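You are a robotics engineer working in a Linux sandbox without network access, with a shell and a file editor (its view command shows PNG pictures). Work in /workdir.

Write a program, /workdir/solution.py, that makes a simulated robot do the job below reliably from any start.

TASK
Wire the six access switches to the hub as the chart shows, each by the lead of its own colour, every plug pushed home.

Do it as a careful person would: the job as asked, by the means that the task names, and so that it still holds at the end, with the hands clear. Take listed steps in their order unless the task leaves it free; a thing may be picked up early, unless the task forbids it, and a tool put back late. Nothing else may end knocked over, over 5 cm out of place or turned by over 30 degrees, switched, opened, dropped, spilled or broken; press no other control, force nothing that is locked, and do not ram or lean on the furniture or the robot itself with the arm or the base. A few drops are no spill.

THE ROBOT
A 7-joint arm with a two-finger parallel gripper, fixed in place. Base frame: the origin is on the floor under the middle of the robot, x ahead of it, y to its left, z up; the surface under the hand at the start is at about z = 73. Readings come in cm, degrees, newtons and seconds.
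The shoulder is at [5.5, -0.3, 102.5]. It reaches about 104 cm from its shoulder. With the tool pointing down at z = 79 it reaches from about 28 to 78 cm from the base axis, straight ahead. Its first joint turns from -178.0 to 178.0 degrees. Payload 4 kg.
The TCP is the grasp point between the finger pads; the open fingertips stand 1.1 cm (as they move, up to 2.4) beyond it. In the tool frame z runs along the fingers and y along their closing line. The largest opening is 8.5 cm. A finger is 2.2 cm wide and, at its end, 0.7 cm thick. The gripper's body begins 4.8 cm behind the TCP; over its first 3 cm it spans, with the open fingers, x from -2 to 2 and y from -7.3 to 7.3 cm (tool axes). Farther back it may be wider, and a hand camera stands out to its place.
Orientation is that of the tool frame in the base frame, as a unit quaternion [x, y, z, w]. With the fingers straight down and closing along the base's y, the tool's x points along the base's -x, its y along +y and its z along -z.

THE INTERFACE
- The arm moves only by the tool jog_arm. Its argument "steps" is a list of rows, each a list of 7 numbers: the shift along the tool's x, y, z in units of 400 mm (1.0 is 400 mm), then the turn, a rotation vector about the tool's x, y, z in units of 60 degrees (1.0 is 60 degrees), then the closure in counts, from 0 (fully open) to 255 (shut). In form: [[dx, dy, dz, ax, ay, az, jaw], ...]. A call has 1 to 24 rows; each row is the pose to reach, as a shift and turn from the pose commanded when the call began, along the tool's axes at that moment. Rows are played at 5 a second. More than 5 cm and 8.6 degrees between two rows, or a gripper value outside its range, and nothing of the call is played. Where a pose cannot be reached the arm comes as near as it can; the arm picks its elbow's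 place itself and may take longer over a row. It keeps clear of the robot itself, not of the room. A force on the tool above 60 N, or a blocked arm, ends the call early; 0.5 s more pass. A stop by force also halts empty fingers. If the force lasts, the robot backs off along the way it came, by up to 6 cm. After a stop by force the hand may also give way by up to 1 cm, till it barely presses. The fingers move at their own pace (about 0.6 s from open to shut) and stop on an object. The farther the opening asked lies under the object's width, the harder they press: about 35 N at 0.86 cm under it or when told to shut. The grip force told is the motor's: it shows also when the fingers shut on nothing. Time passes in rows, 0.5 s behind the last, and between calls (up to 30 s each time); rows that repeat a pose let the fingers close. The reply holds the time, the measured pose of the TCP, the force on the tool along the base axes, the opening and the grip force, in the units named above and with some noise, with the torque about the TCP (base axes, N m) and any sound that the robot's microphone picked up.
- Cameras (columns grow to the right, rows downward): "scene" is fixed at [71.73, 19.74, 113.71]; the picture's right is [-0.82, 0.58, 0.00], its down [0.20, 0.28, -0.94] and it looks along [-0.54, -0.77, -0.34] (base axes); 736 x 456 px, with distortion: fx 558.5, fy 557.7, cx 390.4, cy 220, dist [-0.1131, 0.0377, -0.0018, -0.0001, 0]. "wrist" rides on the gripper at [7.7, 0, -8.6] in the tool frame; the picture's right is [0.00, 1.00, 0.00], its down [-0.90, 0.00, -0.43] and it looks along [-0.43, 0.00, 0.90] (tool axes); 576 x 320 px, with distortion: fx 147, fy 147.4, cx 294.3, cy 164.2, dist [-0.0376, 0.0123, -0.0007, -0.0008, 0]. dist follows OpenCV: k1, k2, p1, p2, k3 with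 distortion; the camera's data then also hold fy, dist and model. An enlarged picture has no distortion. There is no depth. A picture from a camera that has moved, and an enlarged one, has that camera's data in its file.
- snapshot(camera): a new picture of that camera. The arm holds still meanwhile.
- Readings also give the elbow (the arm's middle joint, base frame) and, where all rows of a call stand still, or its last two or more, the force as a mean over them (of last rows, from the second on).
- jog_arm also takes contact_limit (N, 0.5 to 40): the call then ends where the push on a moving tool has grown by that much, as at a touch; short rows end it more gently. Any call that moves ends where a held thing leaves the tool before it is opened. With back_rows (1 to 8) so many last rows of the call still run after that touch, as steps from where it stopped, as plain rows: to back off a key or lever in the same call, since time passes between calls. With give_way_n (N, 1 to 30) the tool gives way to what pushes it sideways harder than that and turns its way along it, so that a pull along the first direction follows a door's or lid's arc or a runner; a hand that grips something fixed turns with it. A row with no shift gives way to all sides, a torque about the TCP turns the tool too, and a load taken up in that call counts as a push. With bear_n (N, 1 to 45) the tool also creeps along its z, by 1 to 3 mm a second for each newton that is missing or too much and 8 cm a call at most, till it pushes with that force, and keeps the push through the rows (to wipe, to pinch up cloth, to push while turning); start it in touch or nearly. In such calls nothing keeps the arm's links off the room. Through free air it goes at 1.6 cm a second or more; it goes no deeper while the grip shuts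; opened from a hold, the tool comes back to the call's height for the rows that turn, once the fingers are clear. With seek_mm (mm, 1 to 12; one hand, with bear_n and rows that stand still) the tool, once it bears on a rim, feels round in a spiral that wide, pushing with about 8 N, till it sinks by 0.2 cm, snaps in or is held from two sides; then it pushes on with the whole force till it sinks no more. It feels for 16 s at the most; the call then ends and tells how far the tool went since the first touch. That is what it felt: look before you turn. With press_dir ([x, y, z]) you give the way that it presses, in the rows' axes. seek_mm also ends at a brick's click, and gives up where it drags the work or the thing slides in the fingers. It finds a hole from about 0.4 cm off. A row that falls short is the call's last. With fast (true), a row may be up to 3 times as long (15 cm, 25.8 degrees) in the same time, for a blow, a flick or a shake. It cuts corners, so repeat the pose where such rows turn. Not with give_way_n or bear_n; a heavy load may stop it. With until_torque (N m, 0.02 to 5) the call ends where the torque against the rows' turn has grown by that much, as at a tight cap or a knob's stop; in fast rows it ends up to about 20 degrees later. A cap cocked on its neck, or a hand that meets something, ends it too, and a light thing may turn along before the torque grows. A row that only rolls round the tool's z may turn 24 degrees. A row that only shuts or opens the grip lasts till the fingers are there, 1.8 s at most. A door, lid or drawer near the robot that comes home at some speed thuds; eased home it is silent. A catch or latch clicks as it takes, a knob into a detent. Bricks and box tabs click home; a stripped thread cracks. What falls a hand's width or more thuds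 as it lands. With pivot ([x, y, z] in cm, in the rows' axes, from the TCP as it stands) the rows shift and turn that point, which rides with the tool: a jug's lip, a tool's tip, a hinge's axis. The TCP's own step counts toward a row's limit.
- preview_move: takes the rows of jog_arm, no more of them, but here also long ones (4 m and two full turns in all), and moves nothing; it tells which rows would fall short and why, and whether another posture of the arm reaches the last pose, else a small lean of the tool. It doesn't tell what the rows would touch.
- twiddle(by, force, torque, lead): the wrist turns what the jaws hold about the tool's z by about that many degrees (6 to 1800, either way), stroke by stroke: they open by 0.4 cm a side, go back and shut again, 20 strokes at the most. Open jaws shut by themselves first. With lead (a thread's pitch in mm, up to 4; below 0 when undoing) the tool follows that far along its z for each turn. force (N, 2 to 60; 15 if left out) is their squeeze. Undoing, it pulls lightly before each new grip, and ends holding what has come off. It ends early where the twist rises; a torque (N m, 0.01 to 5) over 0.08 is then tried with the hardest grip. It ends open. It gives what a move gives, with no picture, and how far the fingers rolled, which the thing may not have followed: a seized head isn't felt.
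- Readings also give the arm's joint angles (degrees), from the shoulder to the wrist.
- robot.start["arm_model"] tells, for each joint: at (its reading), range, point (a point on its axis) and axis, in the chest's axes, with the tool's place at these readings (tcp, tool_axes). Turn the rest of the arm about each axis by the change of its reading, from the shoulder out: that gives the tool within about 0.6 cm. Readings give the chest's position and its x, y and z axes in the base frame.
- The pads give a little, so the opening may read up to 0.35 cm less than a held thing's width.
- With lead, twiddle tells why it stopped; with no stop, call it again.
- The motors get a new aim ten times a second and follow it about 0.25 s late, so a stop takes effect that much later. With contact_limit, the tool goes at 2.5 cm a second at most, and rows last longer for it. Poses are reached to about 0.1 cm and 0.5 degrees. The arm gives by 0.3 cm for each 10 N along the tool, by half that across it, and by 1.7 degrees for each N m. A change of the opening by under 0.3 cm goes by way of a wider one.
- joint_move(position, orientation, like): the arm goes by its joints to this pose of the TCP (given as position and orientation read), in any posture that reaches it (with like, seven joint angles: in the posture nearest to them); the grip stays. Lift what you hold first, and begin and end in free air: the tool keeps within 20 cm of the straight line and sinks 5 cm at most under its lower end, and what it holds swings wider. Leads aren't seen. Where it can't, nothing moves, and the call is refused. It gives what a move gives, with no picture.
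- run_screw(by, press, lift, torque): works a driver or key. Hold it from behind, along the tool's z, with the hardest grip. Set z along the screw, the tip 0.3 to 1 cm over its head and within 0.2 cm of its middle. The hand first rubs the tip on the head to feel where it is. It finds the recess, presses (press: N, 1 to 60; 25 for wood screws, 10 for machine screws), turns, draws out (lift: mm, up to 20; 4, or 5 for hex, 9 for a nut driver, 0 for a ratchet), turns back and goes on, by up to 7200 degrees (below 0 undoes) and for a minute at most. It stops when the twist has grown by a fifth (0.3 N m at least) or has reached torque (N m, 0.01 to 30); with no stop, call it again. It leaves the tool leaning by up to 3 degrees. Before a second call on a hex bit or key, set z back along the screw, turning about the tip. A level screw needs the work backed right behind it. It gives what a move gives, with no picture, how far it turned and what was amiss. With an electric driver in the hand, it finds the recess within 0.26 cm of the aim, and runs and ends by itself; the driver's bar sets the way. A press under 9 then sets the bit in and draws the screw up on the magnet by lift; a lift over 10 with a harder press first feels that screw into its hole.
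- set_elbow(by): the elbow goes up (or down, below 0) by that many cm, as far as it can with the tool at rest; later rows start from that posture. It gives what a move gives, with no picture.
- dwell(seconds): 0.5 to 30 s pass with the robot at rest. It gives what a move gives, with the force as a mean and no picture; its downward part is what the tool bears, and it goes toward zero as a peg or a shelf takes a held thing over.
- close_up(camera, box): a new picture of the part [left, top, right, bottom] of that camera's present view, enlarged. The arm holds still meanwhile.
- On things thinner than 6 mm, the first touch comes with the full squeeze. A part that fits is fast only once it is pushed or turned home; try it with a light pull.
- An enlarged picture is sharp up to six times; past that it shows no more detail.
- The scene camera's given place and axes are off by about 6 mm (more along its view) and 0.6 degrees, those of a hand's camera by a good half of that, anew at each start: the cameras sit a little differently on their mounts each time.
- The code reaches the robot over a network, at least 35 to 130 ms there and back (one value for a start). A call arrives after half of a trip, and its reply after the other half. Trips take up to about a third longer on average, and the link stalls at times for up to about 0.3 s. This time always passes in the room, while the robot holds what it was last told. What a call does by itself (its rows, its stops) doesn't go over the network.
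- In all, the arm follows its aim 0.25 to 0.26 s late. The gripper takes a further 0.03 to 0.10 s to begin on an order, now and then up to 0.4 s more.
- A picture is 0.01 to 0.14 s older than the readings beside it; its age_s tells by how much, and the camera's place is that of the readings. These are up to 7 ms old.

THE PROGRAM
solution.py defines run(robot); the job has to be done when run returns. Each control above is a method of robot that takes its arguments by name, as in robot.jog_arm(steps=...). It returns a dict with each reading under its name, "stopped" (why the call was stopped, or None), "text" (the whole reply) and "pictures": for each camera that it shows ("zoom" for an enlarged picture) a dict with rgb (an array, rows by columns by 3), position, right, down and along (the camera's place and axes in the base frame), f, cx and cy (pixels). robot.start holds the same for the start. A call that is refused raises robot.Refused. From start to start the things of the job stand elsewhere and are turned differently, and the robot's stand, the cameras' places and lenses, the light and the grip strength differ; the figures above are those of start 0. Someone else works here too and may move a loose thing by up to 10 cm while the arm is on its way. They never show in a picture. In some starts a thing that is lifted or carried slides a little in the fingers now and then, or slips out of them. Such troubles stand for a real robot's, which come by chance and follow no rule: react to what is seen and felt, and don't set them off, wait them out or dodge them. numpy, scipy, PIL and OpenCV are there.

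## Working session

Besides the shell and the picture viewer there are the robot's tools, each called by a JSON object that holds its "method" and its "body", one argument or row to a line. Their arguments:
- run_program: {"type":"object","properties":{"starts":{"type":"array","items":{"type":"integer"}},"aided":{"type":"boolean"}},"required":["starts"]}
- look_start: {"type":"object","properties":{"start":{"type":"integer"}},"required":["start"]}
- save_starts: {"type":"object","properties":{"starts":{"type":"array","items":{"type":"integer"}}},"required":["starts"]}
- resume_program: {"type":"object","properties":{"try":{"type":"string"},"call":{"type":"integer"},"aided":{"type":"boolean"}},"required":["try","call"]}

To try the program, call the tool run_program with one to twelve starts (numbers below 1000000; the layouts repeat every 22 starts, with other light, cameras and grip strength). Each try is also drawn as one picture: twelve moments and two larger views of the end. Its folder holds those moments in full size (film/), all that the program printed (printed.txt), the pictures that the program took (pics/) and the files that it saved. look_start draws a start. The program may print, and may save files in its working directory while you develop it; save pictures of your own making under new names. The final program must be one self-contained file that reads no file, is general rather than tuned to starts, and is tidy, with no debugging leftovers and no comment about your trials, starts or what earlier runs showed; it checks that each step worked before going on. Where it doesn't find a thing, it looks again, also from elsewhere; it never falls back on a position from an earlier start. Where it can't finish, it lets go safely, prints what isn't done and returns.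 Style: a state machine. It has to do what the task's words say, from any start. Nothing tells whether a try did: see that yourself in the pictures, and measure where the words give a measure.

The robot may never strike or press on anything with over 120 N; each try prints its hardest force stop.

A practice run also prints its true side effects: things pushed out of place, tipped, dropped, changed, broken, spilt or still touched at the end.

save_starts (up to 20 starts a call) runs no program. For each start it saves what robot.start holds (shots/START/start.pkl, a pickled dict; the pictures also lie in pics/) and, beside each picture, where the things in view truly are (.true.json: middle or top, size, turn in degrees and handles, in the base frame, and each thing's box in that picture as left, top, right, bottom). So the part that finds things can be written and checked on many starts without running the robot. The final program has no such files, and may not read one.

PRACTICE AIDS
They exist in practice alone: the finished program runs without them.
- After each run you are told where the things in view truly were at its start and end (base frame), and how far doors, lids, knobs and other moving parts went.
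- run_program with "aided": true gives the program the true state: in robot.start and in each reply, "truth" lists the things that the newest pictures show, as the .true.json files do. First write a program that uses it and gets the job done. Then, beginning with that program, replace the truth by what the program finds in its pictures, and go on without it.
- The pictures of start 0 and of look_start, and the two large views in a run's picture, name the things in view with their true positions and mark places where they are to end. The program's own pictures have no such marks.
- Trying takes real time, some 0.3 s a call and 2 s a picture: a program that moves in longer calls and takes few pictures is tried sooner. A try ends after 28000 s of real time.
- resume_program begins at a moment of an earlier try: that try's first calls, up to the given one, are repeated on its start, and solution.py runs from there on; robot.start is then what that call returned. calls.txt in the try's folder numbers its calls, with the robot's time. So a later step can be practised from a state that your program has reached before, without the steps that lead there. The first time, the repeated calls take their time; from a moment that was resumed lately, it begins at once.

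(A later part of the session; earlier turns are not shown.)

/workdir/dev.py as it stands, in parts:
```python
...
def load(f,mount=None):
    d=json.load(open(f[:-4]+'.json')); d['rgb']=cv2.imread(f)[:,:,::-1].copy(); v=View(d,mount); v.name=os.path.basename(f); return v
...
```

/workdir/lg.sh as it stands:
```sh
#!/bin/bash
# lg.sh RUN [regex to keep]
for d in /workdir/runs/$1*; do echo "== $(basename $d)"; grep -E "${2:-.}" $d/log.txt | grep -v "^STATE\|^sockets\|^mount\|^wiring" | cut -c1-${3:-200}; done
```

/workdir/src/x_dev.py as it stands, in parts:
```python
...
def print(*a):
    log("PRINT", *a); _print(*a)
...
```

```bash
cd /workdir && ./lg.sh 014_start0 "chosen|refit|down|hold|berth|dab|push|released|lay|pinched|PRINT|TRAVEL|survey" 170
```

```text
== 014_start0
survey 1
chosen PICK blue [36.1  8.7  2.4] to 10 cost 0.0
refit [ 0.09  0.11 -0.02] z 0.53 pitch 0.2 yaw -1.9 fit 0.79 2
down [0.01 0.04 0.01] w 2.55 2.5 tilt 50 [-0.3 -0.1 -0.2] False
hold tip [ 0.16 -0.45  0.12] tilt [-5.8  1. ] fit 0.68 w 1.1
berth lean 45 cost 1.38 turn 136
hold tip [-0.13  0.34 -0.05] tilt [6.5 0.9] fit 1.0 w 1.1
dab 0 0 0.7 [-0.01 -0.01] [-0.03  0.7   2.22]
push -0.06 [ 0.   -0.07] [-0.17  2.63  9.39] heard: snap
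released True 5.59 [-0.6  0.6 -0.4] None
survey 2
chosen PICK blue [-3.1 12.6  2.4] to 2 cost 0.0
refit [-0.06 -0.02  0.  ] z 0.55 pitch 0.0 yaw 0.1 fit 1.0 2
down [-0.02  0.03 -0.01] w 2.48 2.5 tilt 50 [ 0.9 -0.3  1.9] False
hold tip [-0.04 -0.12  0.07] tilt [-5.   0.9] fit 0.82 w 1.09
berth lean 30 cost 0.32 turn -26
hold tip [ 0.14  0.03 -0.01] tilt [4.5 0.7] fit 1.0 w 1.09
dab 0 0 0.66 [-0.01 -0.01] [-0.13  0.35  2.18]
push -0.02 [ 0.02 -0.01] [-0.39  1.71  9.83] heard: snap
released True 5.64 [ 0.  -0.2 -0.6] None
survey 3
chosen PICK orange [15.9  7.3  2.4] to 7 cost 0.09
refit [-0.01  0.01 -0.06] z 0.49 pitch 0.5 yaw -0.0 fit 0.96 2
down [-0.07 -0.03  0.  ] w 2.49 2.5 tilt 50 [-0.4  0.8  1.5] False
hold tip [-0.63  0.77  0.05] tilt [20.1 -0.3] fit 0.64 w 1.07
PRINT orange lead: there is no way to stand over its socket
lay (array([35.4, 16.1,  3. ]), 0, 30)
survey 4
chosen PICK green [-16.9  12.    2.4] to 9 cost 0.0
refit [-0.02 -0.06 -0.01] z 0.54 pitch 0.2 yaw -0.0 fit 0.98 2
down [ 0.03 -0.01  0.  ] w 2.48 2.5 tilt 50 [0.  0.4 2.3] False
hold tip [ 0.06 -0.06 -0.05] tilt [-0.5 -0.1] fit 0.59 w 1.09
berth lean 45 cost 0.52 turn -33
hold tip [ 0.14  0.01 -0.01] tilt [ 0.6 -0.6] fit 0.95 w 1.09
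dab 0 0 0.62 [-0.04  0.03] [0.27 0.15 2.52]
push -0.07 [-0.04  0.01] [-0.55  1.34  9.28] heard: snap
released True 5.69 [-0.3  0.1 -0.5] None
survey 5
chosen PICK red [-25.7  17.3   2.4] to 6 cost 0.0
refit [-0.04 -0.06  0.  ] z 0.55 pitch 0.6 yaw -0.4 fit 0.98 2
down [ 0.   -0.08  0.07] w 2.55 2.5 tilt 50 [ 0.1 -0.3  0. ] False
hold tip [ 0.09 -0.04 -0.06] tilt [-0.3 -0.3] fit 0.68 w 1.07
berth lean 60 cost 0.73 turn -29
hold tip [ 0.1  -0.03  0.  ] tilt [ 0.1 -1. ] fit 0.91 w 1.07
dab 0 0 0.62 [-0.02  0.02] [-0.2   0.04  1.98]
push -0.04 [-0.   -0.01] [-0.61  1.08  9.37] heard: snap
released True 5.59 [ 0.3  0.  -0.6] None
survey 6
chosen PICK red [ 1.4 12.4  2.4] to 1 cost 0.0
refit [-0.02  0.   -0.09] z 0.46 pitch 0.4 yaw 0.1 fit 0.85 2
down [ 0.03 -0.    0.  ] w 2.56 2.5 tilt 50 [0.5 0.5 0. ] False
hold tip [-0.   -0.1   0.15] tilt [-1.2  0.4] fit 0.59 w 1.07
berth lean 15 cost 0.83 turn 81
hold tip [-0.02  0.   -0.06] tilt [0.7 0.6] fit 1.0 w 1.07
dab 0 0 0.74 [ 0.02 -0.04] [0.09 0.33 2.25]
push 0.03 [ 0.02 -0.01] [-0.25  1.61  9.42] heard: snap
released True 5.55 [-0.4 -0.5  0. ] None
survey 7
chosen PICK green [17.  12.3  2.2] to 0 cost 3.36
refit [-0.01  0.04  0.02] z 0.57 pitch 0.6 yaw 0.4 fit 0.92 2
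PRINT green lead: the plug is not as it was seen
survey 8
chosen PICK purple [-27.6  23.2   2.4] to 4 cost 0.26
TRAVEL FAILED None Pose(place=array([ 40.47, -35.22,  95.3 ]), yaw=np.float64(6.4463067437915385), tilt=34.491398421562245) Pose(place=array([ 47.887, -38.679,  83.379]),
PRINT purple lead: the plug is not as it was seen
survey 9
chosen PICK orange [34.8 14.8  2.4] to 7 cost 0.11
refit [ 0.    0.02 -0.08] z 0.47 pitch 1.0 yaw -1.4 fit 1.0 2
down [ 0.11 -0.02  0.01] w 2.56 2.5 tilt 50 [ 0.5 -0.2 -0.9] False
hold tip [0.02 0.   0.1 ] tilt [-1.4 -0. ] fit 0.68 w 1.06
berth lean -135 cost 3.24 turn -40
hold tip [ 0.05  0.06 -0.18] tilt [ 1.5 -0.6] fit 1.0 w 1.06
dab 0 0 0.58 [-0.05  0.08] [0.28 0.02 2.16]
push -0.09 [-0.02  0.06] [-0.18  1.64  9.17] heard: snap
released True 5.48 [-0.2 -0.3 -0.5] None
survey 10
chosen PICK green [17.6 12.4  2.4] to 0 cost 0.07
refit [ 0.01  0.02 -0.1 ] z 0.45 pitch 0.1 yaw 0.0 fit 0.94 2
down [0.   0.05 0.02] w 2.52 2.5 tilt 50 [-0.3 -0.7  1. ] False
hold tip [ 0.1  -0.1   0.24] tilt [-1.1  2.3] fit 0.68 w 1.13
berth lean 15 cost 0.84 turn 91
TRAVEL FAILED stopped in row 20: the arm was blocked; the commanded pose is now the measured one Pose(place=array([ 22.76, -45.26,  88.21]), yaw=np.float64(-42.2046316759
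lay (array([ 6.3, 15.1,  2.5]), 30, 50)
TRAVEL FAILED None Pose(place=array([ 26.92, -58.41,  78.22]), yaw=np.float64(-104.33319223441327), tilt=49.86657161233992) Pose(place=array([ 26.018, -58.964,  77.954]),
survey 11
chosen PICK orange [-8.   9.7  2.4] to 5 cost 0.06
TRAVEL FAILED None Pose(place=array([ 27.44, -37.08,  97.23]), yaw=np.float64(1.8093376059639468), tilt=31.325625983905166) Pose(place=array([ 24.25 , -43.96 ,  83.379]),
PRINT orange lead: the plug is not as it was seen
survey 12
chosen PICK orange [-8.   9.7  2.4] to 5 cost 0.06
TRAVEL FAILED None Pose(place=array([  9.54, -52.49, 101.23]), yaw=np.float64(-37.97052374132117), tilt=16.950063067301958) Pose(place=array([ 24.244, -43.93 ,  83.379]),
PRINT orange lead: the plug is not as it was seen
survey 13
chosen PICK green [ 5.6 16.7  2.7] to 0 cost 2.73
TRAVEL FAILED None Pose(place=array([ 25.96, -42.06,  97.59]), yaw=np.float64(-7.348621156028003), tilt=9.41314021569034) Pose(place=array([ 20.048, -56.833,  83.74 ]), y
PRINT green lead: the plug is not as it was seen
survey 14
chosen PICK orange [-8.   9.7  2.4] to 5 cost 0.06
TRAVEL FAILED None Pose(place=array([  9.22, -52.71, 101.2 ]), yaw=np.float64(-38.72496751346155), tilt=16.50897713055347) Pose(place=array([ 24.246, -43.933,  83.379]), 
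PRINT orange lead: the plug is not as it was seen
survey 15
chosen PICK orange [-8.   9.7  2.4] to 5 cost 0.07
TRAVEL FAILED None Pose(place=array([ 27.61, -37.18,  97.89]), yaw=np.float64(1.981215998389672), tilt=31.43955920744628) Pose(place=array([ 24.253, -43.984,  83.379]), y
PRINT orange lead: the plug is not as it was seen
survey 16
chosen PICK purple [-27.6  23.2   2.4] to 4 cost 0.26
TRAVEL FAILED None Pose(place=array([ 15.82, -50.5 , 100.38]), yaw=np.float64(-28.26649478971531), tilt=20.70691895438876) Pose(place=array([ 47.88 , -38.651,  83.379]), 
PRINT purple lead: the plug is not as it was seen
survey 17
chosen PICK yellow [22.4 26.9  2.4] to 3 cost 2.01
refit [-0.04  0.02 -0.14] z 0.41 pitch 3.5 yaw 1.8 fit 0.83 2
down [-0.09 -0.14 -0.  ] w 3.06 3.1 tilt 54 [-0.3 -1.1  1. ] False
hold tip [-0.27 -0.21  0.19] tilt [-5.3  1.6] fit 0.82 w 1.07
berth lean -75 cost 0.99 turn -9
hold tip [-0.    0.51 -0.04] tilt [9.9 1.4] fit 0.91 w 1.07
dab 0 0 1.36 [-0.02 -0.01] [-0.24  0.76  4.62]
dab 0.17 0 0.95 [ 0.39 -0.03] [-1.11 -1.86  2.72]
push 0.57 [0.36 0.  ] [-2.19 -1.04 11.76] 
push 0.46 [ 0.37 -0.  ] [-2.89  0.84 20.38] 
PRINT yellow lead: the plug did not go in
hold tip [-0.01 -0.14 -0.09] tilt [-4.2  0.4] fit 0.95 w 1.07
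lay (array([-6.4, 16. ,  2.4]), -180, 49)
TRAVEL FAILED None Pose(place=array([ 28.6 , -49.2 ,  84.87]), yaw=np.float64(-18.407138877708363), tilt=13.46801877364658) Pose(place=array([ 35.554, -50.576,  77.889]),
survey 18
chosen PICK yellow [-19.4  25.9   2.4] to 8 cost 0.0
refit [-0.12 -0.04  0.03] z 0.58 pitch 1.2 yaw 0.9 fit 0.88 2
down [ 0.03  0.07 -0.01] w 2.47 2.5 tilt 50 [-0.4 -0.1  2.6] False
hold tip [0.02 0.01 0.05] tilt [-1.9 -0.1] fit 0.86 w 1.08
berth lean 30 cost 0.26 turn 9
hold tip [ 0.14 -0.09 -0.04] tilt [ 2.1 -0.1] fit 0.95 w 1.08
dab 0 0 0.63 [0. 0.] [0.04 0.31 2.01]
push -0.1 [-0.01 -0.01] [-0.87  1.39  9.4 ] heard: snap
released True 5.63 [-0.4  0.2  0.3] None
TRAVEL FAILED None Pose(place=array([ 43.45, -30.35,  86.01]), yaw=np.float64(-15.075504919515282), tilt=-39.94660428468815) Pose(place=array([ 30.717, -30.824, 101.799])
TRAVEL FAILED None Pose(place=array([ 43.41, -30.26,  86.84]), yaw=np.float64(-15.11288519329824), tilt=-39.4477217337857) Pose(place=array([ 29.389, -53.533, 103.974]), 
TRAVEL FAILED None Pose(place=array([ 43.37, -30.14,  87.58]), yaw=np.float64(-15.074610789406535), tilt=-39.43413948909064) Pose(place=array([  8.094, -53.455, 101.799])
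survey 19
chosen PICK yellow [ 1.  11.3  3.2] to 3 cost 3.73
TRAVEL FAILED None Pose(place=array([ 43.19, -30.05,  88.52]), yaw=np.float64(-15.623940828946388), tilt=-38.833168492639) Pose(place=array([ 34.383, -49.297,  84.226]), 
PRINT yellow lead: the plug is not as it was seen
TRAVEL FAILED None Pose(place=array([ 43.06, -29.82,  89.44]), yaw=np.float64(-15.556737115720665), tilt=-38.493356638464626) Pose(place=array([ 30.717, -30.824, 101.799]
survey 20
chosen PICK yellow [ 2.1 10.3  2.6] to 3 cost 2.65
TRAVEL FAILED None Pose(place=array([ 14.95, -55.37,  93.21]), yaw=np.float64(-36.38710555061944), tilt=39.48343524110803) Pose(place=array([ 18.394, -56.405,  83.615]), 
PRINT yellow lead: the plug is not as it was seen
survey 21
chosen PICK green [ 4.  16.6  2.2] to 0 cost 3.61
refit [ 0.13  0.15 -0.07] z 0.48 pitch 0.7 yaw -2.5 fit 0.35 2
PRINT green lead: the plug is not as it was seen
survey 22
chosen PICK yellow [ 2.  10.6  2.9] to 3 cost 2.99
refit [-0.03 -0.04 -0.07] z 0.93 pitch 3.3 yaw 0.4 fit 0.81 2
down [-0.07 -0.07 -0.1 ] w 1.67 1.6 tilt 47 [ 0.8 -0.1  0.7] False
hold tip [-0.02 -0.11  0.08] tilt [-5.6  0.6] fit 0.82 w 1.08
berth lean 15 cost 0.89 turn 3
hold tip [ 0.17  0.08 -0.02] tilt [4.7 0.2] fit 0.95 w 1.08
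dab 0 0 0.76 [-0.05 -0.02] [0.29 1.8  2.51]
push -0.05 [-0.06 -0.03] [0.42 2.69 9.13] heard: snap
released True 5.71 [-0.1  0.5 -0.6] None
survey 23
chosen PICK purple [14.8 22.8  2.4] to 11 cost 0.64
refit [-0.03 -0.01 -0.07] z 0.48 pitch -2.6 yaw -2.3 fit 0.83 2
down [ 0.04  0.02 -0.02] w 2.95 3.0 tilt 50 [-0.1 -0.3  0. ] False
hold tip [-0.   -0.    0.17] tilt [-0.5  1.9] fit 0.68 w 1.11
berth lean 60 cost 1.89 turn 149
hold tip [ 0.01 -0.03 -0.08] tilt [0.7 1.8] fit 0.86 w 1.08
dab 0 0 0.59 [-0.   -0.02] [0.63 0.06 2.35]
push -0.07 [-0.02 -0.07] [1.29 1.92 9.34] heard: snap
released False 5.32 [0.  0.4 0. ] None
survey 24
chosen PICK purple [-0.5 12.2  3. ] to 4 cost 2.63
refit [ 0.01 -0.06 -0.03] z 0.7 pitch -9.3 yaw 0.8 fit 0.92 2
down [-0.12 -0.13  0.1 ] w 1.96 2.0 tilt 41 [ 0.  -1.1  1.6] True
hold tip [ 0.22 -0.02 -0.17] tilt [ 0.1 -2.5] fit 0.77 w 1.1
berth lean 15 cost 1.25 turn -49
hold tip [ 0.08 -0.05  0.05] tilt [-0.1 -2.7] fit 1.0 w 1.1
dab 0 0 0.7 [-0.02 -0.02] [-0.44  1.28  2.4 ]
push 0.37 [-0.01 -0.06] [-0.23  2.83 11.45] 
push -0.02 [ 0.06 -0.01] [ 0.09  5.78 19.41] heard: snap
released False 5.07 [ 0.6 -0.8 -0.1] None
survey 25
chosen PICK green [ 5.5 16.9  2.7] to 0 cost 3.15
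refit [-0.11 -0.13 -0.1 ] z 0.08 pitch -33.5 yaw 2.1 fit 0.29 2
PRINT green lead: the plug is not as it was seen
survey 26
chosen PICK orange [-7.7  9.9  2.4] to 5 cost 0.4
refit [ 0.04  0.   -0.05] z 0.5 pitch 1.8 yaw 0.3 fit 0.98 2
down [ 0.09 -0.04  0.01] w 2.46 2.5 tilt 50 [-0.7  0.7 -0.8] False
hold tip [-0.1  -0.13 -0.01] tilt [-5.9 -0. ] fit 0.82 w 1.11
berth lean 15 cost 1.55 turn -89
hold tip [0.1  0.1  0.05] tilt [ 6.2 -0.2] fit 0.95 w 1.11
dab 0 0 0.78 [ 0.02 -0.03] [0.07 0.46 2.49]
push 0.0 [ 0.04 -0.02] [0.54 1.68 9.67] heard: snap
released True 5.51 [-1.2  0.3 -0.7] None
survey 27
PRINT 11 home
```

View /workdir/runs/014_start0/film.png

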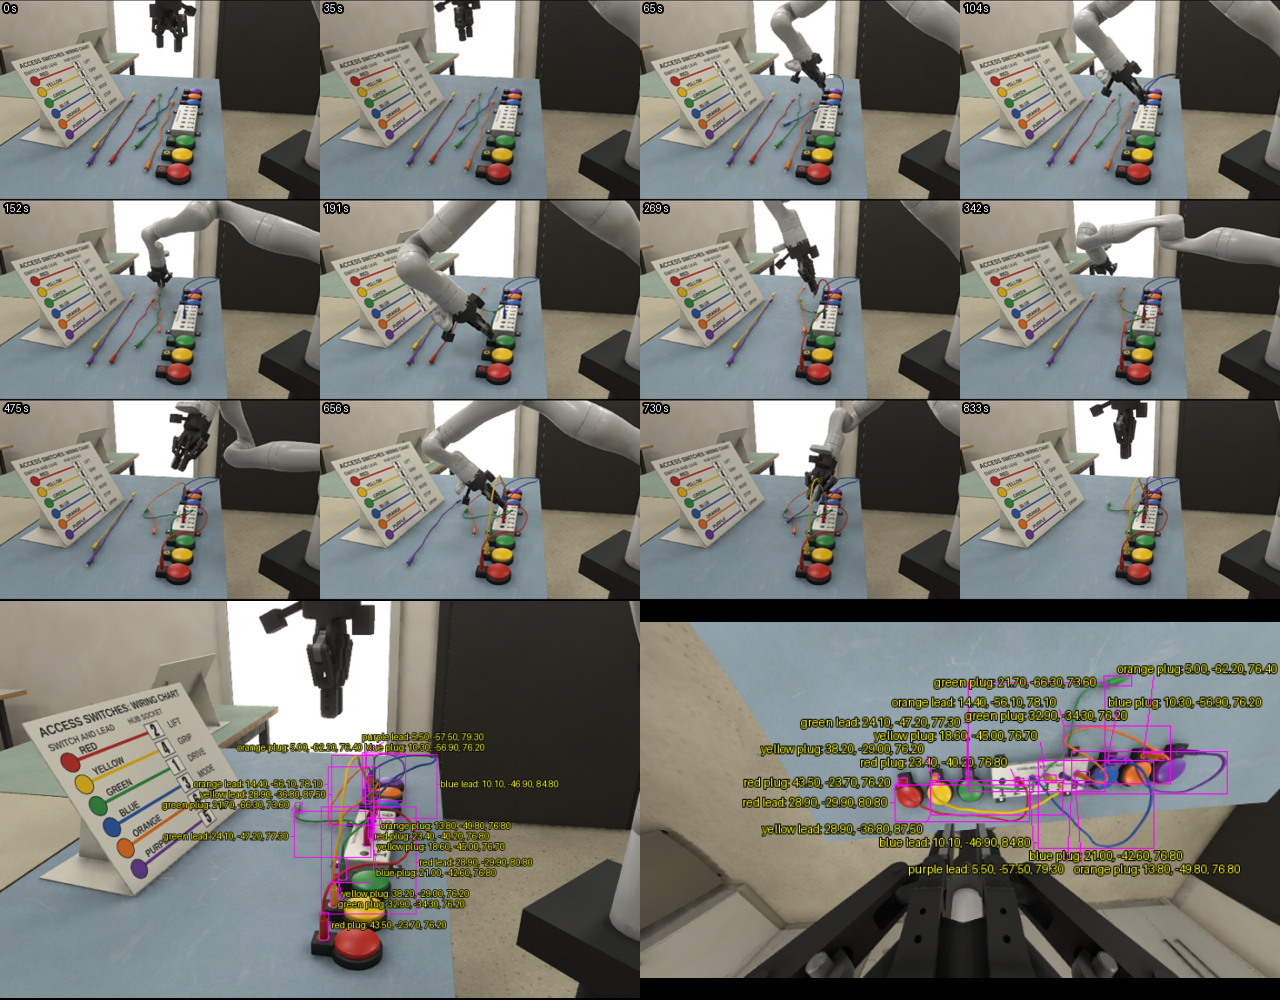

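```bash
cd /workdir && grep -h "TRAVEL" runs/014_start0/log.txt | sed 's/np.float64//g; s/Pose(place=array//g' | sed -E 's/([0-9]\.[0-9])[0-9]+/\1/g' | cut -c1-260; ./lg.sh 014_start6 "chosen|refit|down|hold|berth|dab|push|released|lay|pinched|PRINT|TRAVEL|survey" 150 | sed -n 1,140p
```

```text
TRAVEL FAILED None ([ 40.4, -35.2,  95.3 ]), yaw=(6.4), tilt=34.4) ([ 47.8, -38.6,  83.3]), yaw=45.6, tilt=50.0) [ -88.3  100.8 -143.3  105.5  -89.1 -109.6  175.5] 0.0
TRAVEL FAILED stopped in row 20: the arm was blocked; the commanded pose is now the measured one ([ 22.7, -45.2,  88.2]), yaw=(-42.2), tilt=-28.3) ([ 27.4, -38.5,  83.9]), yaw=-29.9, tilt=-38.8) [ -86.7   70.4  -74.8   64.3 -116.9 -114.3  161.7] 0.0
TRAVEL FAILED None ([ 26.9, -58.4,  78.2]), yaw=(-104.3), tilt=49.8) ([ 26.0, -58.9,  77.9]), yaw=-104.9, tilt=50.0) [-84.3  68.  -50.6 105.8 -58.8 -77.1  44.8] 0.0
TRAVEL FAILED None ([ 27.4, -37.0,  97.2]), yaw=(1.8), tilt=31.3) ([ 24.2 , -43.9 ,  83.3]), yaw=52.9, tilt=50.0) [-101.8   98.6 -149.2  108.4  -99.6 -117.4  175.3] 0.0
TRAVEL FAILED None ([  9.5, -52.4, 101.2]), yaw=(-37.9), tilt=16.9) ([ 24.2, -43.9 ,  83.3]), yaw=52.8, tilt=50.0) [-120.1   82.5 -133.9   83.1  -92.3 -117.3  175.3] 0.0
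TRAVEL FAILED None ([ 25.9, -42.0,  97.5]), yaw=(-7.3), tilt=9.4) ([ 20.0, -56.8,  83.7 ]), yaw=40.2, tilt=3.9) [-101.8   81.8 -127.3   92.4 -101.2 -117.   175.7] 0.0
TRAVEL FAILED None ([  9.2, -52.7, 101.2 ]), yaw=(-38.7), tilt=16.5) ([ 24.2, -43.9,  83.3]), yaw=52.8, tilt=50.0) [-120.3   82.2 -133.3   82.9  -92.  -117.3  175.1] 0.0
TRAVEL FAILED None ([ 27.6, -37.1,  97.8]), yaw=(1.9), tilt=31.4) ([ 24.2, -43.9,  83.3]), yaw=53.1, tilt=50.0) [-101.6   97.7 -149.3  107.4 -100.1 -117.3  175.5] 0.0
TRAVEL FAILED None ([ 15.8, -50.5 , 100.3]), yaw=(-28.2), tilt=20.7) ([ 47.8 , -38.6,  83.3]), yaw=45.6, tilt=50.0) [-114.3   86.5 -138.2   88.8  -91.4 -117.6  175.5] 0.0
TRAVEL FAILED None ([ 28.6 , -49.2 ,  84.8]), yaw=(-18.4), tilt=13.4) ([ 35.5, -50.5,  77.8]), yaw=45.0, tilt=49.4) [-104.8   91.4 -113.    91.8  -88.3  -99.7  175.2] 0.0
TRAVEL FAILED None ([ 43.4, -30.3,  86.0]), yaw=(-15.0), tilt=-39.9) ([ 30.7, -30.8, 101.7]), yaw=-44.9, tilt=14) [ -47.6   72.   -52.9   47.2 -131.9 -117.5  175.2] 0.5
TRAVEL FAILED None ([ 43.4, -30.2,  86.8]), yaw=(-15.1), tilt=-39.4) ([ 29.3, -53.5, 103.9]), yaw=-44.9, tilt=-4) [ -47.9   71.1  -53.3   47.9 -132.2 -117.7  174.8] 0.5
TRAVEL FAILED None ([ 43.3, -30.1,  87.5]), yaw=(-15.0), tilt=-39.4) ([  8.0, -53.4, 101.7]), yaw=-44.9, tilt=14) [ -47.5   69.9  -51.7   47.9 -133.8 -117.6  175.4] 0.6
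TRAVEL FAILED None ([ 43.1, -30.0,  88.5]), yaw=(-15.6), tilt=-38.8) ([ 34.3, -49.2,  84.2]), yaw=-96.3, tilt=30.4) [ -48.    68.8  -52.1   48.7 -134.3 -117.8  174.6] 0.6
TRAVEL FAILED None ([ 43.0, -29.8,  89.4]), yaw=(-15.5), tilt=-38.4) ([ 30.7, -30.8, 101.7]), yaw=-44.9, tilt=14) [ -48.    67.2  -50.7   49.4 -136.1 -117.4  175.2] 0.6
TRAVEL FAILED None ([ 14.9, -55.3,  93.2]), yaw=(-36.3), tilt=39.4) ([ 18.3, -56.4,  83.6]), yaw=-32.0, tilt=52.0) [-131.2   95.8 -124.2  101.7  -87.5  -85.2  175.5] 0.0
== 014_start6
survey 1
chosen PICK blue [33.4 12.   2.4] to 10 cost 0.0
refit [-0.02  0.08 -0.23] z 0.32 pitch 0.2 yaw -1.2 fit 0.79 2
down [-0.01 -0.11  0.11] w 2.54 2.5 tilt 50 [ 0.  -0.5  0.3] False
hold tip [-0.11 -0.11  0.06] tilt [-1.4  0.8] fit 0.55 w 1.09
berth lean 30 cost 1.26 turn 124
hold tip [ 0.18  0.11 -0.13] tilt [1.9 0.5] fit 0.91 w 1.09
dab 0 0 0.66 [-0.02 -0.03] [-0.41  0.84  2.27]
push -0.06 [-0.04 -0.06] [-0.6   1.99  9.52] heard: snap
released False 5.47 [-1.3  0.1  1.3] None
survey 2
chosen PICK blue [-6.  15.8  2.4] to 2 cost 0.3
refit [-0.07 -0.09  0.04] z 0.59 pitch -0.3 yaw 0.0 fit 1.0 2
down [-0.06  0.13  0.02] w 1.95 2.0 tilt 50 [1.  0.4 0.3] False
hold tip [-0.03 -0.04 -0.02] tilt [-0.7  1.1] fit 0.64 w 1.07
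berth lean 30 cost 0.34 turn -19
hold tip [ 0.03  0.02 -0.  ] tilt [0.6 0.4] fit 0.91 w 1.07
dab 0 0 0.71 [-0.08 -0.08] [ 0.63 -0.82  2.02]
push -0.03 [-0.07 -0.05] [ 0.52 -0.64  9.31] heard: snap
released True 5.72 [ 0.4  0.1 -0.6] None
survey 3
chosen PICK green [-27.    6.4   2.4] to 9 cost 0.44
refit [-0.03  0.02 -0.  ] z 0.55 pitch -2.1 yaw 4.6 fit 0.75 2
down [-0.12  0.06  0.03] w 2.44 2.5 tilt 50 [1.6 1.7 1.2] False
hold tip [ 0.19 -0.76 -0.02] tilt [-0.2  0.8] fit 0.59 w 1.09
berth lean 30 cost 0.63 turn -63
hold tip [-0.34  0.72 -0.14] tilt [ 1.4 -1. ] fit 0.86 w 1.09
dab 0 0 0.78 [-0.04 -0.  ] [-1.11 -0.71  2.13]
push 0.07 [-0.07 -0.03] [-1.32 -0.14  9.24] heard: snap
released True 5.79 [-0.1  0.1 -0.6] None
survey 4
chosen PICK green [12.5  8.   2.4] to 0 cost 0.28
refit [-0.04 -0.04  0.03] z 0.58 pitch -2.7 yaw 0.7 fit 0.88 2
down [ 0.2  -0.11  0.08] w 2.48 2.5 tilt 50 [ 0.7  0.8 -0.5] False
hold tip [-0.09 -0.1   0.01] tilt [-1.4  0.4] fit 0.64 w 1.11
berth lean -30 cost 0.63 turn 48
hold tip [ 0.09  0.04 -0.08] tilt [0.4 0.1] fit 0.95 w 1.11
dab 0 0 0.77 [ 0.05 -0.02] [-0.35 -0.5   2.36]
push 0.04 [ 0.08 -0.02] [-0.09 -1.23  8.61] heard: snap
released True 5.63 [ 1.1  0.2 -0.5] None
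survey 5
chosen PICK purple [30.8 19.9  2.4] to 11 cost 0.0
refit [-0.04 -0.06 -0.25] z 0.3 pitch -1.6 yaw -10.1 fit 0.56 2
down [0.15 0.01 0.03] w 2.5 2.5 tilt 48 [-0.3  0.4  1. ] False
hold tip [-0.09  0.09  0.01] tilt [ 0.6 -0. ] fit 0.73 w 1.08
berth lean 45 cost 1.79 turn 139
hold tip [ 0.2   0.05 -0.1 ] tilt [1.4 0.4] fit 0.95 w 1.08
dab 0 0 0.6 [-0.09  0.02] [-0.7   0.01  2.41]
push -0.08 [-0.07 -0.03] [-1.31  1.91  9.66] heard: snap
released False 5.61 [0.  1.1 0.3] None
survey 6
chosen PICK purple [ 1.8 14.8  2.4] to 4 cost 2.93
refit [ 0.02  0.01 -0.05] z 0.5 pitch -4.5 yaw 2.9 fit 0.75 2
down [0.04 0.04 0.36] w 2.48 2.5 tilt 50 [ 0.7 -0.1  1.2] True
PRINT purple lead: something is in the fingers' way
survey 7
chosen PICK orange [-28.3  13.7   2.4] to 5 cost 0.0
refit [ 0.   -0.09  0.08] z 0.63 pitch -0.2 yaw -0.6 fit 0.96 2
down [ 0.02 -0.02 -0.02] w 2.48 2.5 tilt 50 [-0.6  1.9  1.4] False
hold tip [ 0.07 -0.06 -0.04] tilt [-0.7 -0.4] fit 0.59 w 1.09
berth lean 30 cost 0.56 turn -54
hold tip [-0.03  0.02 -0.09] tilt [ 0.7 -0.7] fit 0.86 w 1.09
dab 0 0 0.67 [-0.08 -0.03] [-0.7   0.34  2.27]
push 0.02 [-0.08 -0.06] [-1.73  2.12  9.78] heard: snap
released True 5.64 [-0.1  0.2 -0.5] None
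survey 8
chosen PICK orange [12.2 11.   2.4] to 7 cost 1.38
refit [-0.04 -0.1  -0.1 ] z 0.45 pitch 0.2 yaw -1.0 fit 0.83 2
down [ 0.02 -0.04  0.07] w 1.65 1.6 tilt 50 [0.4 0.3 0.1] False
hold tip [-0.11 -0.11  0.04] tilt [-1.6  1.6] fit 0.73 w 1.09
berth lean 45 cost 1.14 turn 107
hold tip [ 0.16  0.1  -0.02] tilt [2.5 1.6] fit 0.91 w 1.09
dab 0 0 0.65 [-0.02 -0.01] [-0.16  0.24  2.53]
push -0.05 [-0.07 -0.11] [-0.21  1.68  9.39] heard: snap
released False 5.42 [ 0.5  0.1 -0.1] None
survey 9
chosen PICK purple [ 2.7 12.   3.6] to 4 cost 0.0
refit [-0.03 -0.05  0.11] z 1.27 pitch -26.8 yaw 1.6 fit 0.6 2
down [ 0.07  0.09 -0.07] w 2.51 2.5 tilt 23 [ 0.2 -0.7 -0.3] False
hold tip [-0.04  0.45 -0.22] tilt [ 7.8 -1.9] fit 0.73 w 1.08
berth lean 15 cost 0.39 turn 9
hold tip [ 0.05 -0.33 -0.03] tilt [-4.9 -1.9] fit 0.77 w 1.08
dab 0 0 1.19 [-0.07 -0.04] [-0.91  0.68  3.99]
dab 0.17 0 1.3 [0.11 0.02] [-0.37  0.42  4.84]
dab -0.17 0 0.69 [-0.19  0.02] [-0.2   0.65  2.09]
push 0.34 [-0.13 -0.02] [-1.41  2.65 11.23] 
push -0.2 [ 0.04 -0.03] [-0.71  4.3  18.69] 
PRINT purple lead: the plug did not go in
hold tip [-0.51 -0.02  0.11] tilt [-0.9 -0.5] fit 0.91 w 1.08
lay (array([ 1.3, 10.1,  2.5]), -180, 48)
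survey 10
chosen PICK red [-20.5  14.6   2.4] to 6 cost 0.0
refit [ 0.02 -0.01 -0.  ] z 0.55 pitch 0.0 yaw 1.7 fit 0.79 2
down [ 0.14 -0.23  0.02] w 2.5 2.5 tilt 50 [-0.1  0.4 -0.4] True
hold tip [ 0.21 -0.06  0.01] tilt [-0.1  0.9] fit 0.59 w 1.07
berth lean 30 cost 0.64 turn -63
hold tip [-0.05  0.08 -0.09] tilt [0.6 0.1] fit 0.86 w 1.07
dab 0 0 0.86 [-0.03 -0.03] [-0.06  0.23  2.26]
push 0.01 [-0.02 -0.02] [0.04 0.5  8.33] heard: snap
released True 5.68 [-0.2 -0.4  0.2] None
survey 11
chosen PICK red [2.5 9.1 2.4] to 1 cost 0.0
refit [-0.03 -0.07  0.04] z 0.59 pitch -5.1 yaw -0.1 fit 0.94 2
down [ 0.15 -0.08  0.09] w 2.57 2.5 tilt 50 [-1.2  0.2  0.1] False
hold tip [-0.09 -0.26 -0.02] tilt [-4.5 -0.3] fit 0.68 w 1.08
berth lean 0 cost 0.65 turn 72
hold tip [ 0.18  0.05 -0.06] tilt [0.6 0.1] fit 1.0 w 1.08
dab 0 0 0.75 [-0.02 -0.02] [-0.47 -0.38  2.03]
push -0.05 [-0.02 -0.03] [-0.43 -0.68  8.76] heard: snap
released True 5.59 [-0.2 -0.5 -0.1] None
survey 12
chosen PICK purple [0.4 9.2 2.4] to 4 cost 0.96
refit [ 0.14  0.2  -0.01] z 0.54 pitch -11.5 yaw -1.9 fit 0.62 2
down [-0.05  0.03 -0.09] w 2.42 2.5 tilt 38 [-0.4  0.9  0. ] False
hold tip [-0.2   0.46 -0.05] tilt [6.6 0.4] fit 0.73 w 1.08
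berth lean 30 cost 0.59 turn -16
hold tip [ 0.   -0.03 -0.05] tilt [0.7 0.3] fit 0.91 w 1.08
dab 0 0 0.72 [-0.07 -0.05] [-0.76 -0.04  2.23]
push 0.31 [-0.04 -0.04] [-1.92  1.66 10.72] 
push 0.16 [ 0.03 -0.07] [-2.99  3.74 20.06] 
PRINT purple lead: the plug did not go in
hold tip [-0.13 -0.11 -0.03] tilt [-3.2 -0.3] fit 0.91 w 1.08
lay (array([ 5.4, 10.1,  2.5]), -180, 46)
survey 13
chosen PICK yellow [-27.7  25.2   2.4] to 8 cost 0.01
refit [ 0.   -0.07 -0.03] z 0.52 pitch 1.0 yaw -1.8 fit 0.88 2
down [ 0.05 -0.02  0.1 ] w 2.47 2.5 tilt 50 [-0.5  0.1 -0.3] False
hold tip [ 0.01 -0.03 -0.04] tilt [-1.3 -0.3] fit 0.86 w 1.07
berth lean 30 cost 0.69 turn -67
hold tip [ 0.03 -0.22 -0.11] tilt [-0.1 -0.8] fit 0.68 w 1.07
dab 0 0 0.86 [-0.21  0.02] [-1.52 -0.04  2.34]
push 0.04 [-0.14 -0.02] [-2.38  0.81  8.49] heard: snap
released True 5.77 [ 0.2 -0.2  0. ] None
survey 14
chosen PICK yellow [ 2.8 21.5  2.4] to 3 cost 0.0
refit [ 0.04 -0.05 -0.21] z 0.34 pitch 0.8 yaw -0.2 fit 1.0 2
down [-0.14 -0.06  0.01] w 2.47 2.5 tilt 51 [-0.3  0.6 -0.1] False
hold tip [ 0.01 -0.13 -0.06] tilt [-5.1  0.1] fit 0.55 w 1.08
berth lean -15 cost 0.16 turn 16
```

```bash
cd /workdir && ./lg.sh 014_start7 "chosen|refit|down|hold|berth|dab|push|released|lay|pinched|PRINT|TRAVEL|survey" 250; cat kin.py; python3 -c "
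import pickle
s=pickle.load(open('shots/0/start.pkl','rb')); print(s['arm_model'])"
```

```text
== 014_start7
survey 1
chosen PICK red [-28.9   8.7   2.4] to 6 cost 0.0
refit [-0.02 -0.06 -0.04] z 0.51 pitch -0.6 yaw 2.1 fit 1.0 2
down [ 0.38 -0.14  0.1 ] w 2.55 2.5 tilt 50 [ 0.1 -0.3  0.2] False
hold tip [-0.32 -0.34  0.04] tilt [-10.2   0.2] fit 0.73 w 1.07
berth lean 45 cost 1.0 turn -51
hold tip [ 0.09  0.37 -0.03] tilt [10.7  0.7] fit 0.91 w 1.07
dab 0 0 0.61 [0.03 0.02] [-0.19  0.32  2.13]
push -0.06 [ 0.09 -0.05] [-1.42  1.22  9.33] heard: snap
released False 5.39 [ 1.3 -0.9 -0.7] None
TRAVEL FAILED None Pose(place=array([ 52.87, -27.12,  84.54]), yaw=np.float64(0.4785521995115687), tilt=-39.51754191148426) Pose(place=array([ 34.313, -34.148, 101.872]), yaw=-45.00362299359543, tilt=14) [-19.9  75.2  12.1  23.7   6.2 117.1  28.3] 1.
TRAVEL FAILED None Pose(place=array([ 52.84, -27.12,  85.73]), yaw=np.float64(0.48529777930507834), tilt=-39.26624585176472) Pose(place=array([ 33.004, -56.882, 104.107]), yaw=-45.003622993595414, tilt=-4) [-19.8  74.   12.2  24.    6.5 117.6  28.4] 
TRAVEL FAILED None Pose(place=array([ 52.78, -27.01,  86.41]), yaw=np.float64(0.36891929911965704), tilt=-39.0088297871071) Pose(place=array([ 11.684, -56.774, 101.872]), yaw=-45.003622993595414, tilt=14) [-19.1  73.1  15.9  24.9   3.3 117.5  29.6] 1
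survey 2
chosen PICK green [-15.3   7.9   2.6] to 9 cost 0.15
TRAVEL FAILED None Pose(place=array([ 52.86, -27.15,  87.47]), yaw=np.float64(0.4378973352796649), tilt=-38.42962230032723) Pose(place=array([ 40.012, -34.083,  83.566]), yaw=-151.53927735834193, tilt=17.66840114368521) [-19.4  72.3  15.8  24.5   3.3
PRINT green lead: the plug is not as it was seen
TRAVEL FAILED None Pose(place=array([ 52.78, -27.08,  88.53]), yaw=np.float64(0.9816847054847742), tilt=-37.81611246244438) Pose(place=array([ 34.313, -34.148, 101.872]), yaw=-45.00362299359543, tilt=14) [-19.   70.4  15.8  26.4   3.6 117.3  30.5] 1.
TRAVEL FAILED None Pose(place=array([ 52.88, -27.11,  89.53]), yaw=np.float64(0.9070349465531145), tilt=-37.092860266432766) Pose(place=array([ 33.004, -56.882, 104.107]), yaw=-45.003622993595414, tilt=-4) [-19.   69.4  15.7  26.4   3.7 117.6  30.6] 
survey 3
chosen PICK red [ 2.1 13.1  2.2] to 1 cost 3.94
refit [-0.06  0.06  0.07] z 0.62 pitch -3.0 yaw -1.4 fit 1.0 2
down [ 0.06  0.1  -0.02] w 4.37 4.4 tilt 50 [-1.3  0.1  0.3] False
hold tip [ 0.58 -0.1  -0.02] tilt [-4.9 -0.4] fit 0.82 w 1.08
berth lean -75 cost 0.88 turn 23
hold tip [ 0.12 -0.02 -0.06] tilt [ 0.9 -0. ] fit 1.0 w 1.08
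dab 0 0 0.79 [-0.03  0.05] [-0.06  0.45  2.65]
push 0.01 [0.02 0.07] [-0.57  1.15  9.14] heard: snap
released True 5.66 [0.7 0.1 0.2] None
survey 4
chosen PICK orange [9.1 8.  3.2] to 7 cost 0.0
refit [-0.05  0.03 -0.08] z 0.9 pitch -13.3 yaw -0.2 fit 0.83 2
down [ 0.06  0.14 -0.08] w 2.46 2.5 tilt 37 [0.2 0.8 0.2] False
hold tip [ 0.09  0.11 -0.09] tilt [-1.1  0. ] fit 0.86 w 1.1
berth lean 60 cost 1.36 turn 93
hold tip [0.03 0.18 0.09] tilt [1.2 0.3] fit 1.0 w 1.1
dab 0 0 0.65 [-0.03 -0.05] [0.6  1.36 2.14]
push -0.03 [-0.06 -0.09] [0.88 4.25 9.87] heard: snap
released False 5.38 [ 0.2 -0.3 -0.2] None
survey 5
chosen PICK orange [-12.4   3.    4. ] to 5 cost 4.07
refit [-0.01 -0.01 -0.05] z 1.41 pitch -27.6 yaw 0.6 fit 1.0 2
down [ 0.09 -0.03  0.04] w 2.75 2.7 tilt 29 [-0.1 -0.3  0.3] False
hold tip [-0.48  1.65  0.13] tilt [32.2  3.1] fit 0.45 w 1.19
berth lean 45 cost 0.52 turn -33
TRAVEL FAILED stopped in row 12: the arm was blocked; the commanded pose is now the measured one Pose(place=array([ 28.83, -44.01,  83.81]), yaw=np.float64(9.693436370737572), tilt=-14.709560878038983) Pose(place=array([ 19.102, -53.342,  84.098]), y
lay (array([-6.1, 12. ,  2.6]), -180, 50)
TRAVEL FAILED stopped in row 14: the arm was blocked; the commanded pose is now the measured one Pose(place=array([ 30.73, -44.91,  81.56]), yaw=np.float64(55.050348262002785), tilt=37.8411708323691) Pose(place=array([ 36.236, -51.5  ,  78.13 ]), yaw
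import numpy as np
from scipy.spatial.transform import Rotation as Rot
def rodr(a,t):
    K=np.array([[0,-a[2],a[1]],[a[2],0,-a[0]],[-a[1],a[0],0]])
    return np.eye(3)+np.sin(t)*K+(1-np.cos(t))*K@K
class Kin:
    def __init__(s,start):
        m=start['arm_model']; C=np.array(start['chest axes']).T; c=np.array(start['chest position'])
        s.at=np.array(m['at']); s.lim=np.array(m['range'])
        s.pt=np.array(m['point'])@C.T+c; s.ax=np.array(m['axis'])@C.T; s.ax/=np.linalg.norm(s.ax,axis=1)[:,None]
        s.tcp=C@np.array(m['tcp'])+c; s.R0=C@np.array(m['tool_axes']).T
    def fk(s,q):
        R=np.eye(3); t=np.zeros(3); P=[];A=[]
        for i in range(7):
            P.append(R@s.pt[i]+t); A.append(R@s.ax[i])
            Ri=rodr(s.ax[i],np.radians(q[i]-s.at[i]))
            t=t+R@(s.pt[i]-Ri@s.pt[i]); R=R@Ri
        return R@s.tcp+t,R@s.R0,np.array(P),np.array(A)
{'at': [-59.64, 22.71, 0.09, 81.66, -0.04, 75.63, -120.24], 'range': [[-175.0, 175.0], [-126.0, 126.0], [-175.0, 175.0], [2.0, 145.0], [-175.0, 175.0], [-117.0, 117.0], [-175.0, 175.0]], 'point': [[6.0, 0.0, -12.84], [5.54, -0.27, 0.0], [9.09, -7.6, 19.41], [13.74, -14.29, 38.81], [24.47, -31.41, 33.64], [29.66, -40.26, 31.01], [29.68, -40.25, 14.27]], 'axis': [[0.0, 0.0, 1.0], [0.8629, 0.5054, 0.0], [-0.1951, 0.3331, -0.9225], [0.8636, 0.5041, -0.0006], [-0.4882, 0.8367, 0.2481], [0.8637, 0.504, 0.0001], [-0.0001, 0.0001, 1.0]], 'slides': [False, False, False, False, False, False, False], 'tcp': [29.68, -40.25, 0.06], 'tool_axes': [[-1.0, -0.0004, -0.0001], [-0.0004, 1.0, -0.0001], [0.0001, -0.0001, -1.0]]}
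```

View /workdir/runs/014_start7/film.png

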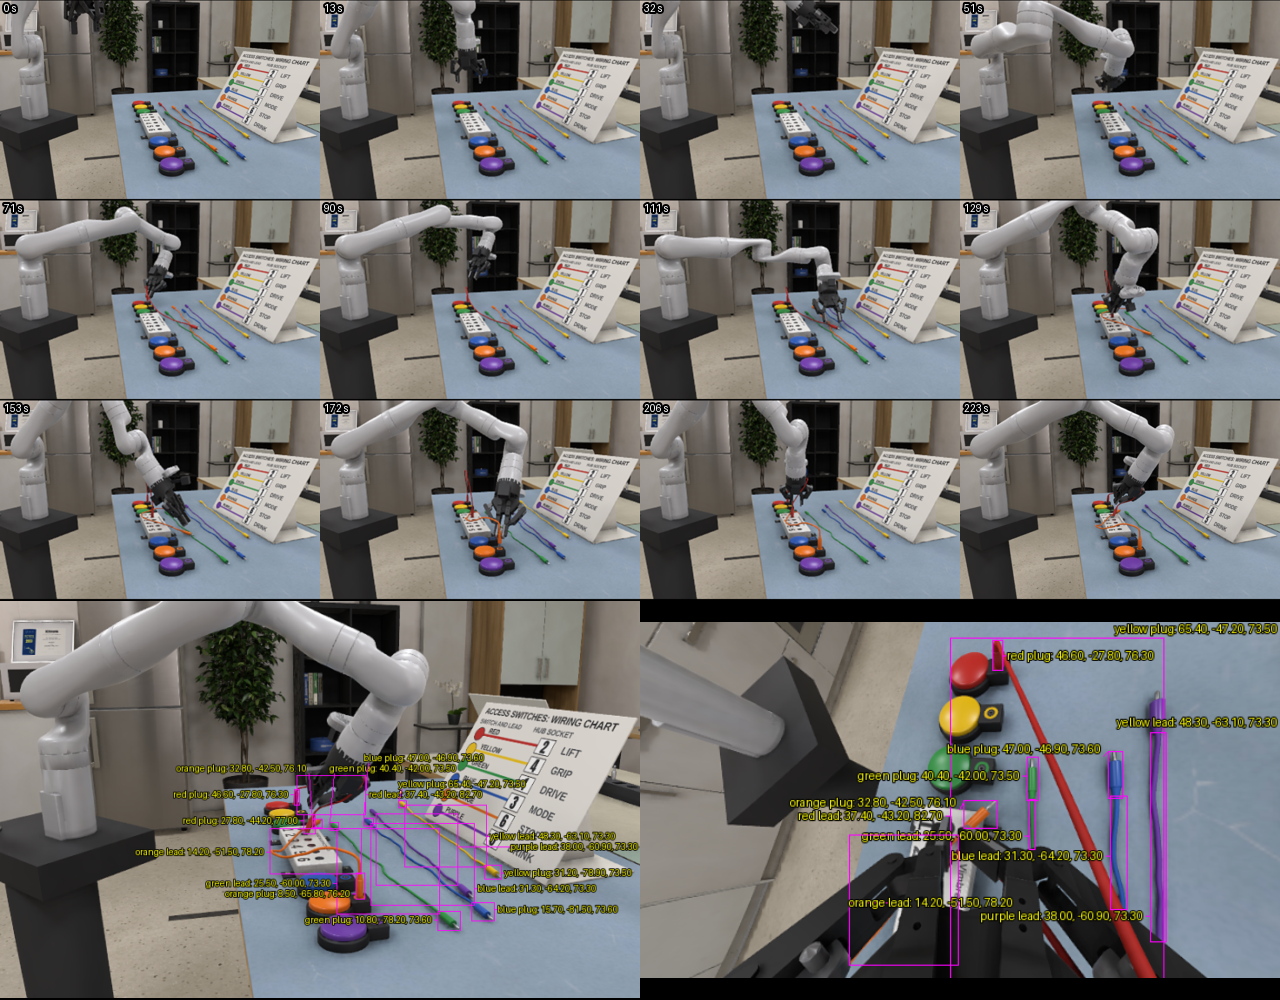

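```bash
cd /workdir && ls runs/014_start6 runs/014_start7 | head -80; tail -30 runs/014_start7/calls.txt | cut -c1-220; ls runs/014_start7/pics | tail -8; cat mont.py
```

```text
runs/014_start6:
calls.txt
f01_released.png
f02_released.png
f03_released.png
f04_released.png
f05_released.png
f07_released.png
f08_released.png
f09_failed.png
f09_laid.png
f10_released.png
f11_released.png
f12_failed.png
f12_laid.png
f13_released.png
f14_released.png
f15_failed.png
f15_laid.png
f17_failed.png
f17_laid.png
f18_failed.png
f18_laid.png
f19_failed.png
f19_laid.png
f21_laid.png
f22_failed.png
f22_laid.png
f24_failed.png
f24_laid.png
f26_failed.png
f26_laid.png
film
film.png
log.txt
pics
printed.txt
solution.py
survey01.pkl
survey02.pkl
survey03.pkl
survey04.pkl
survey05.pkl
survey06.pkl
survey07.pkl
survey08.pkl
survey09.pkl
survey10.pkl
survey11.pkl
survey12.pkl
survey13.pkl
survey14.pkl
survey15.pkl
survey16.pkl
survey17.pkl
survey18.pkl
survey19.pkl
survey20.pkl
survey21.pkl
survey22.pkl
survey23.pkl
survey24.pkl
survey25.pkl
survey26.pkl
survey27.pkl

runs/014_start7:
calls.txt
f01_released.png
f03_released.png
f04_released.png
film
film.png
log.txt
pics
printed.txt
solution.py
survey01.pkl
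survey02.pkl
survey03.pkl
182 188.7 s close_up
183 188.8 s close_up
184 191.9 s jog_arm
185 192.0 s close_up
186 192.1 s close_up
187 192.2 s close_up
188 192.3 s close_up
189 195.4 s jog_arm
190 195.5 s close_up
191 195.6 s close_up
192 195.7 s close_up
193 195.8 s close_up
194 201.4 s jog_arm
195 201.4 s close_up
196 203.0 s jog_arm
197 203.1 s close_up
198 204.6 s jog_arm
199 206.4 s jog_arm
200 207.4 s jog_arm
201 208.2 s jog_arm
202 209.0 s jog_arm
203 209.8 s jog_arm
204 211.4 s jog_arm
205 212.6 s jog_arm
206 212.7 s close_up
207 214.9 s jog_arm
208 215.1 s preview_move
209 218.0 s jog_arm
210 221.8 s jog_arm
211 223.1 s jog_arm
217_zoom.json
217_zoom.png
219_zoom.json
219_zoom.png
221_zoom.json
221_zoom.png
231_zoom.json
231_zoom.png
import cv2,numpy as np,pickle,sys
d=sys.argv[1]+'/'; cols=int(sys.argv[2]); ims=[]
for n in sys.argv[3:]:
    if n.endswith('.png'): im=cv2.imread(d+n)
    else:
        P=pickle.load(open(d+n+'.pkl','rb'))['pictures']; im=list(P.values())[0]['rgb'][:,:,::-1]
    im=cv2.resize(im,(int(im.shape[1]*320/im.shape[0]),320),interpolation=cv2.INTER_AREA)[:,:576]; o=np.zeros((320,576,3),np.uint8); o[:,:im.shape[1]]=im
    cv2.putText(o,n,(4,14),0,.5,(0,255,255),1); ims.append(o)
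while len(ims)%cols: ims.append(ims[0]*0)
cv2.imwrite('v/a.png',np.vstack([np.hstack(ims[i:i+cols]) for i in range(0,len(ims),cols)]))
```

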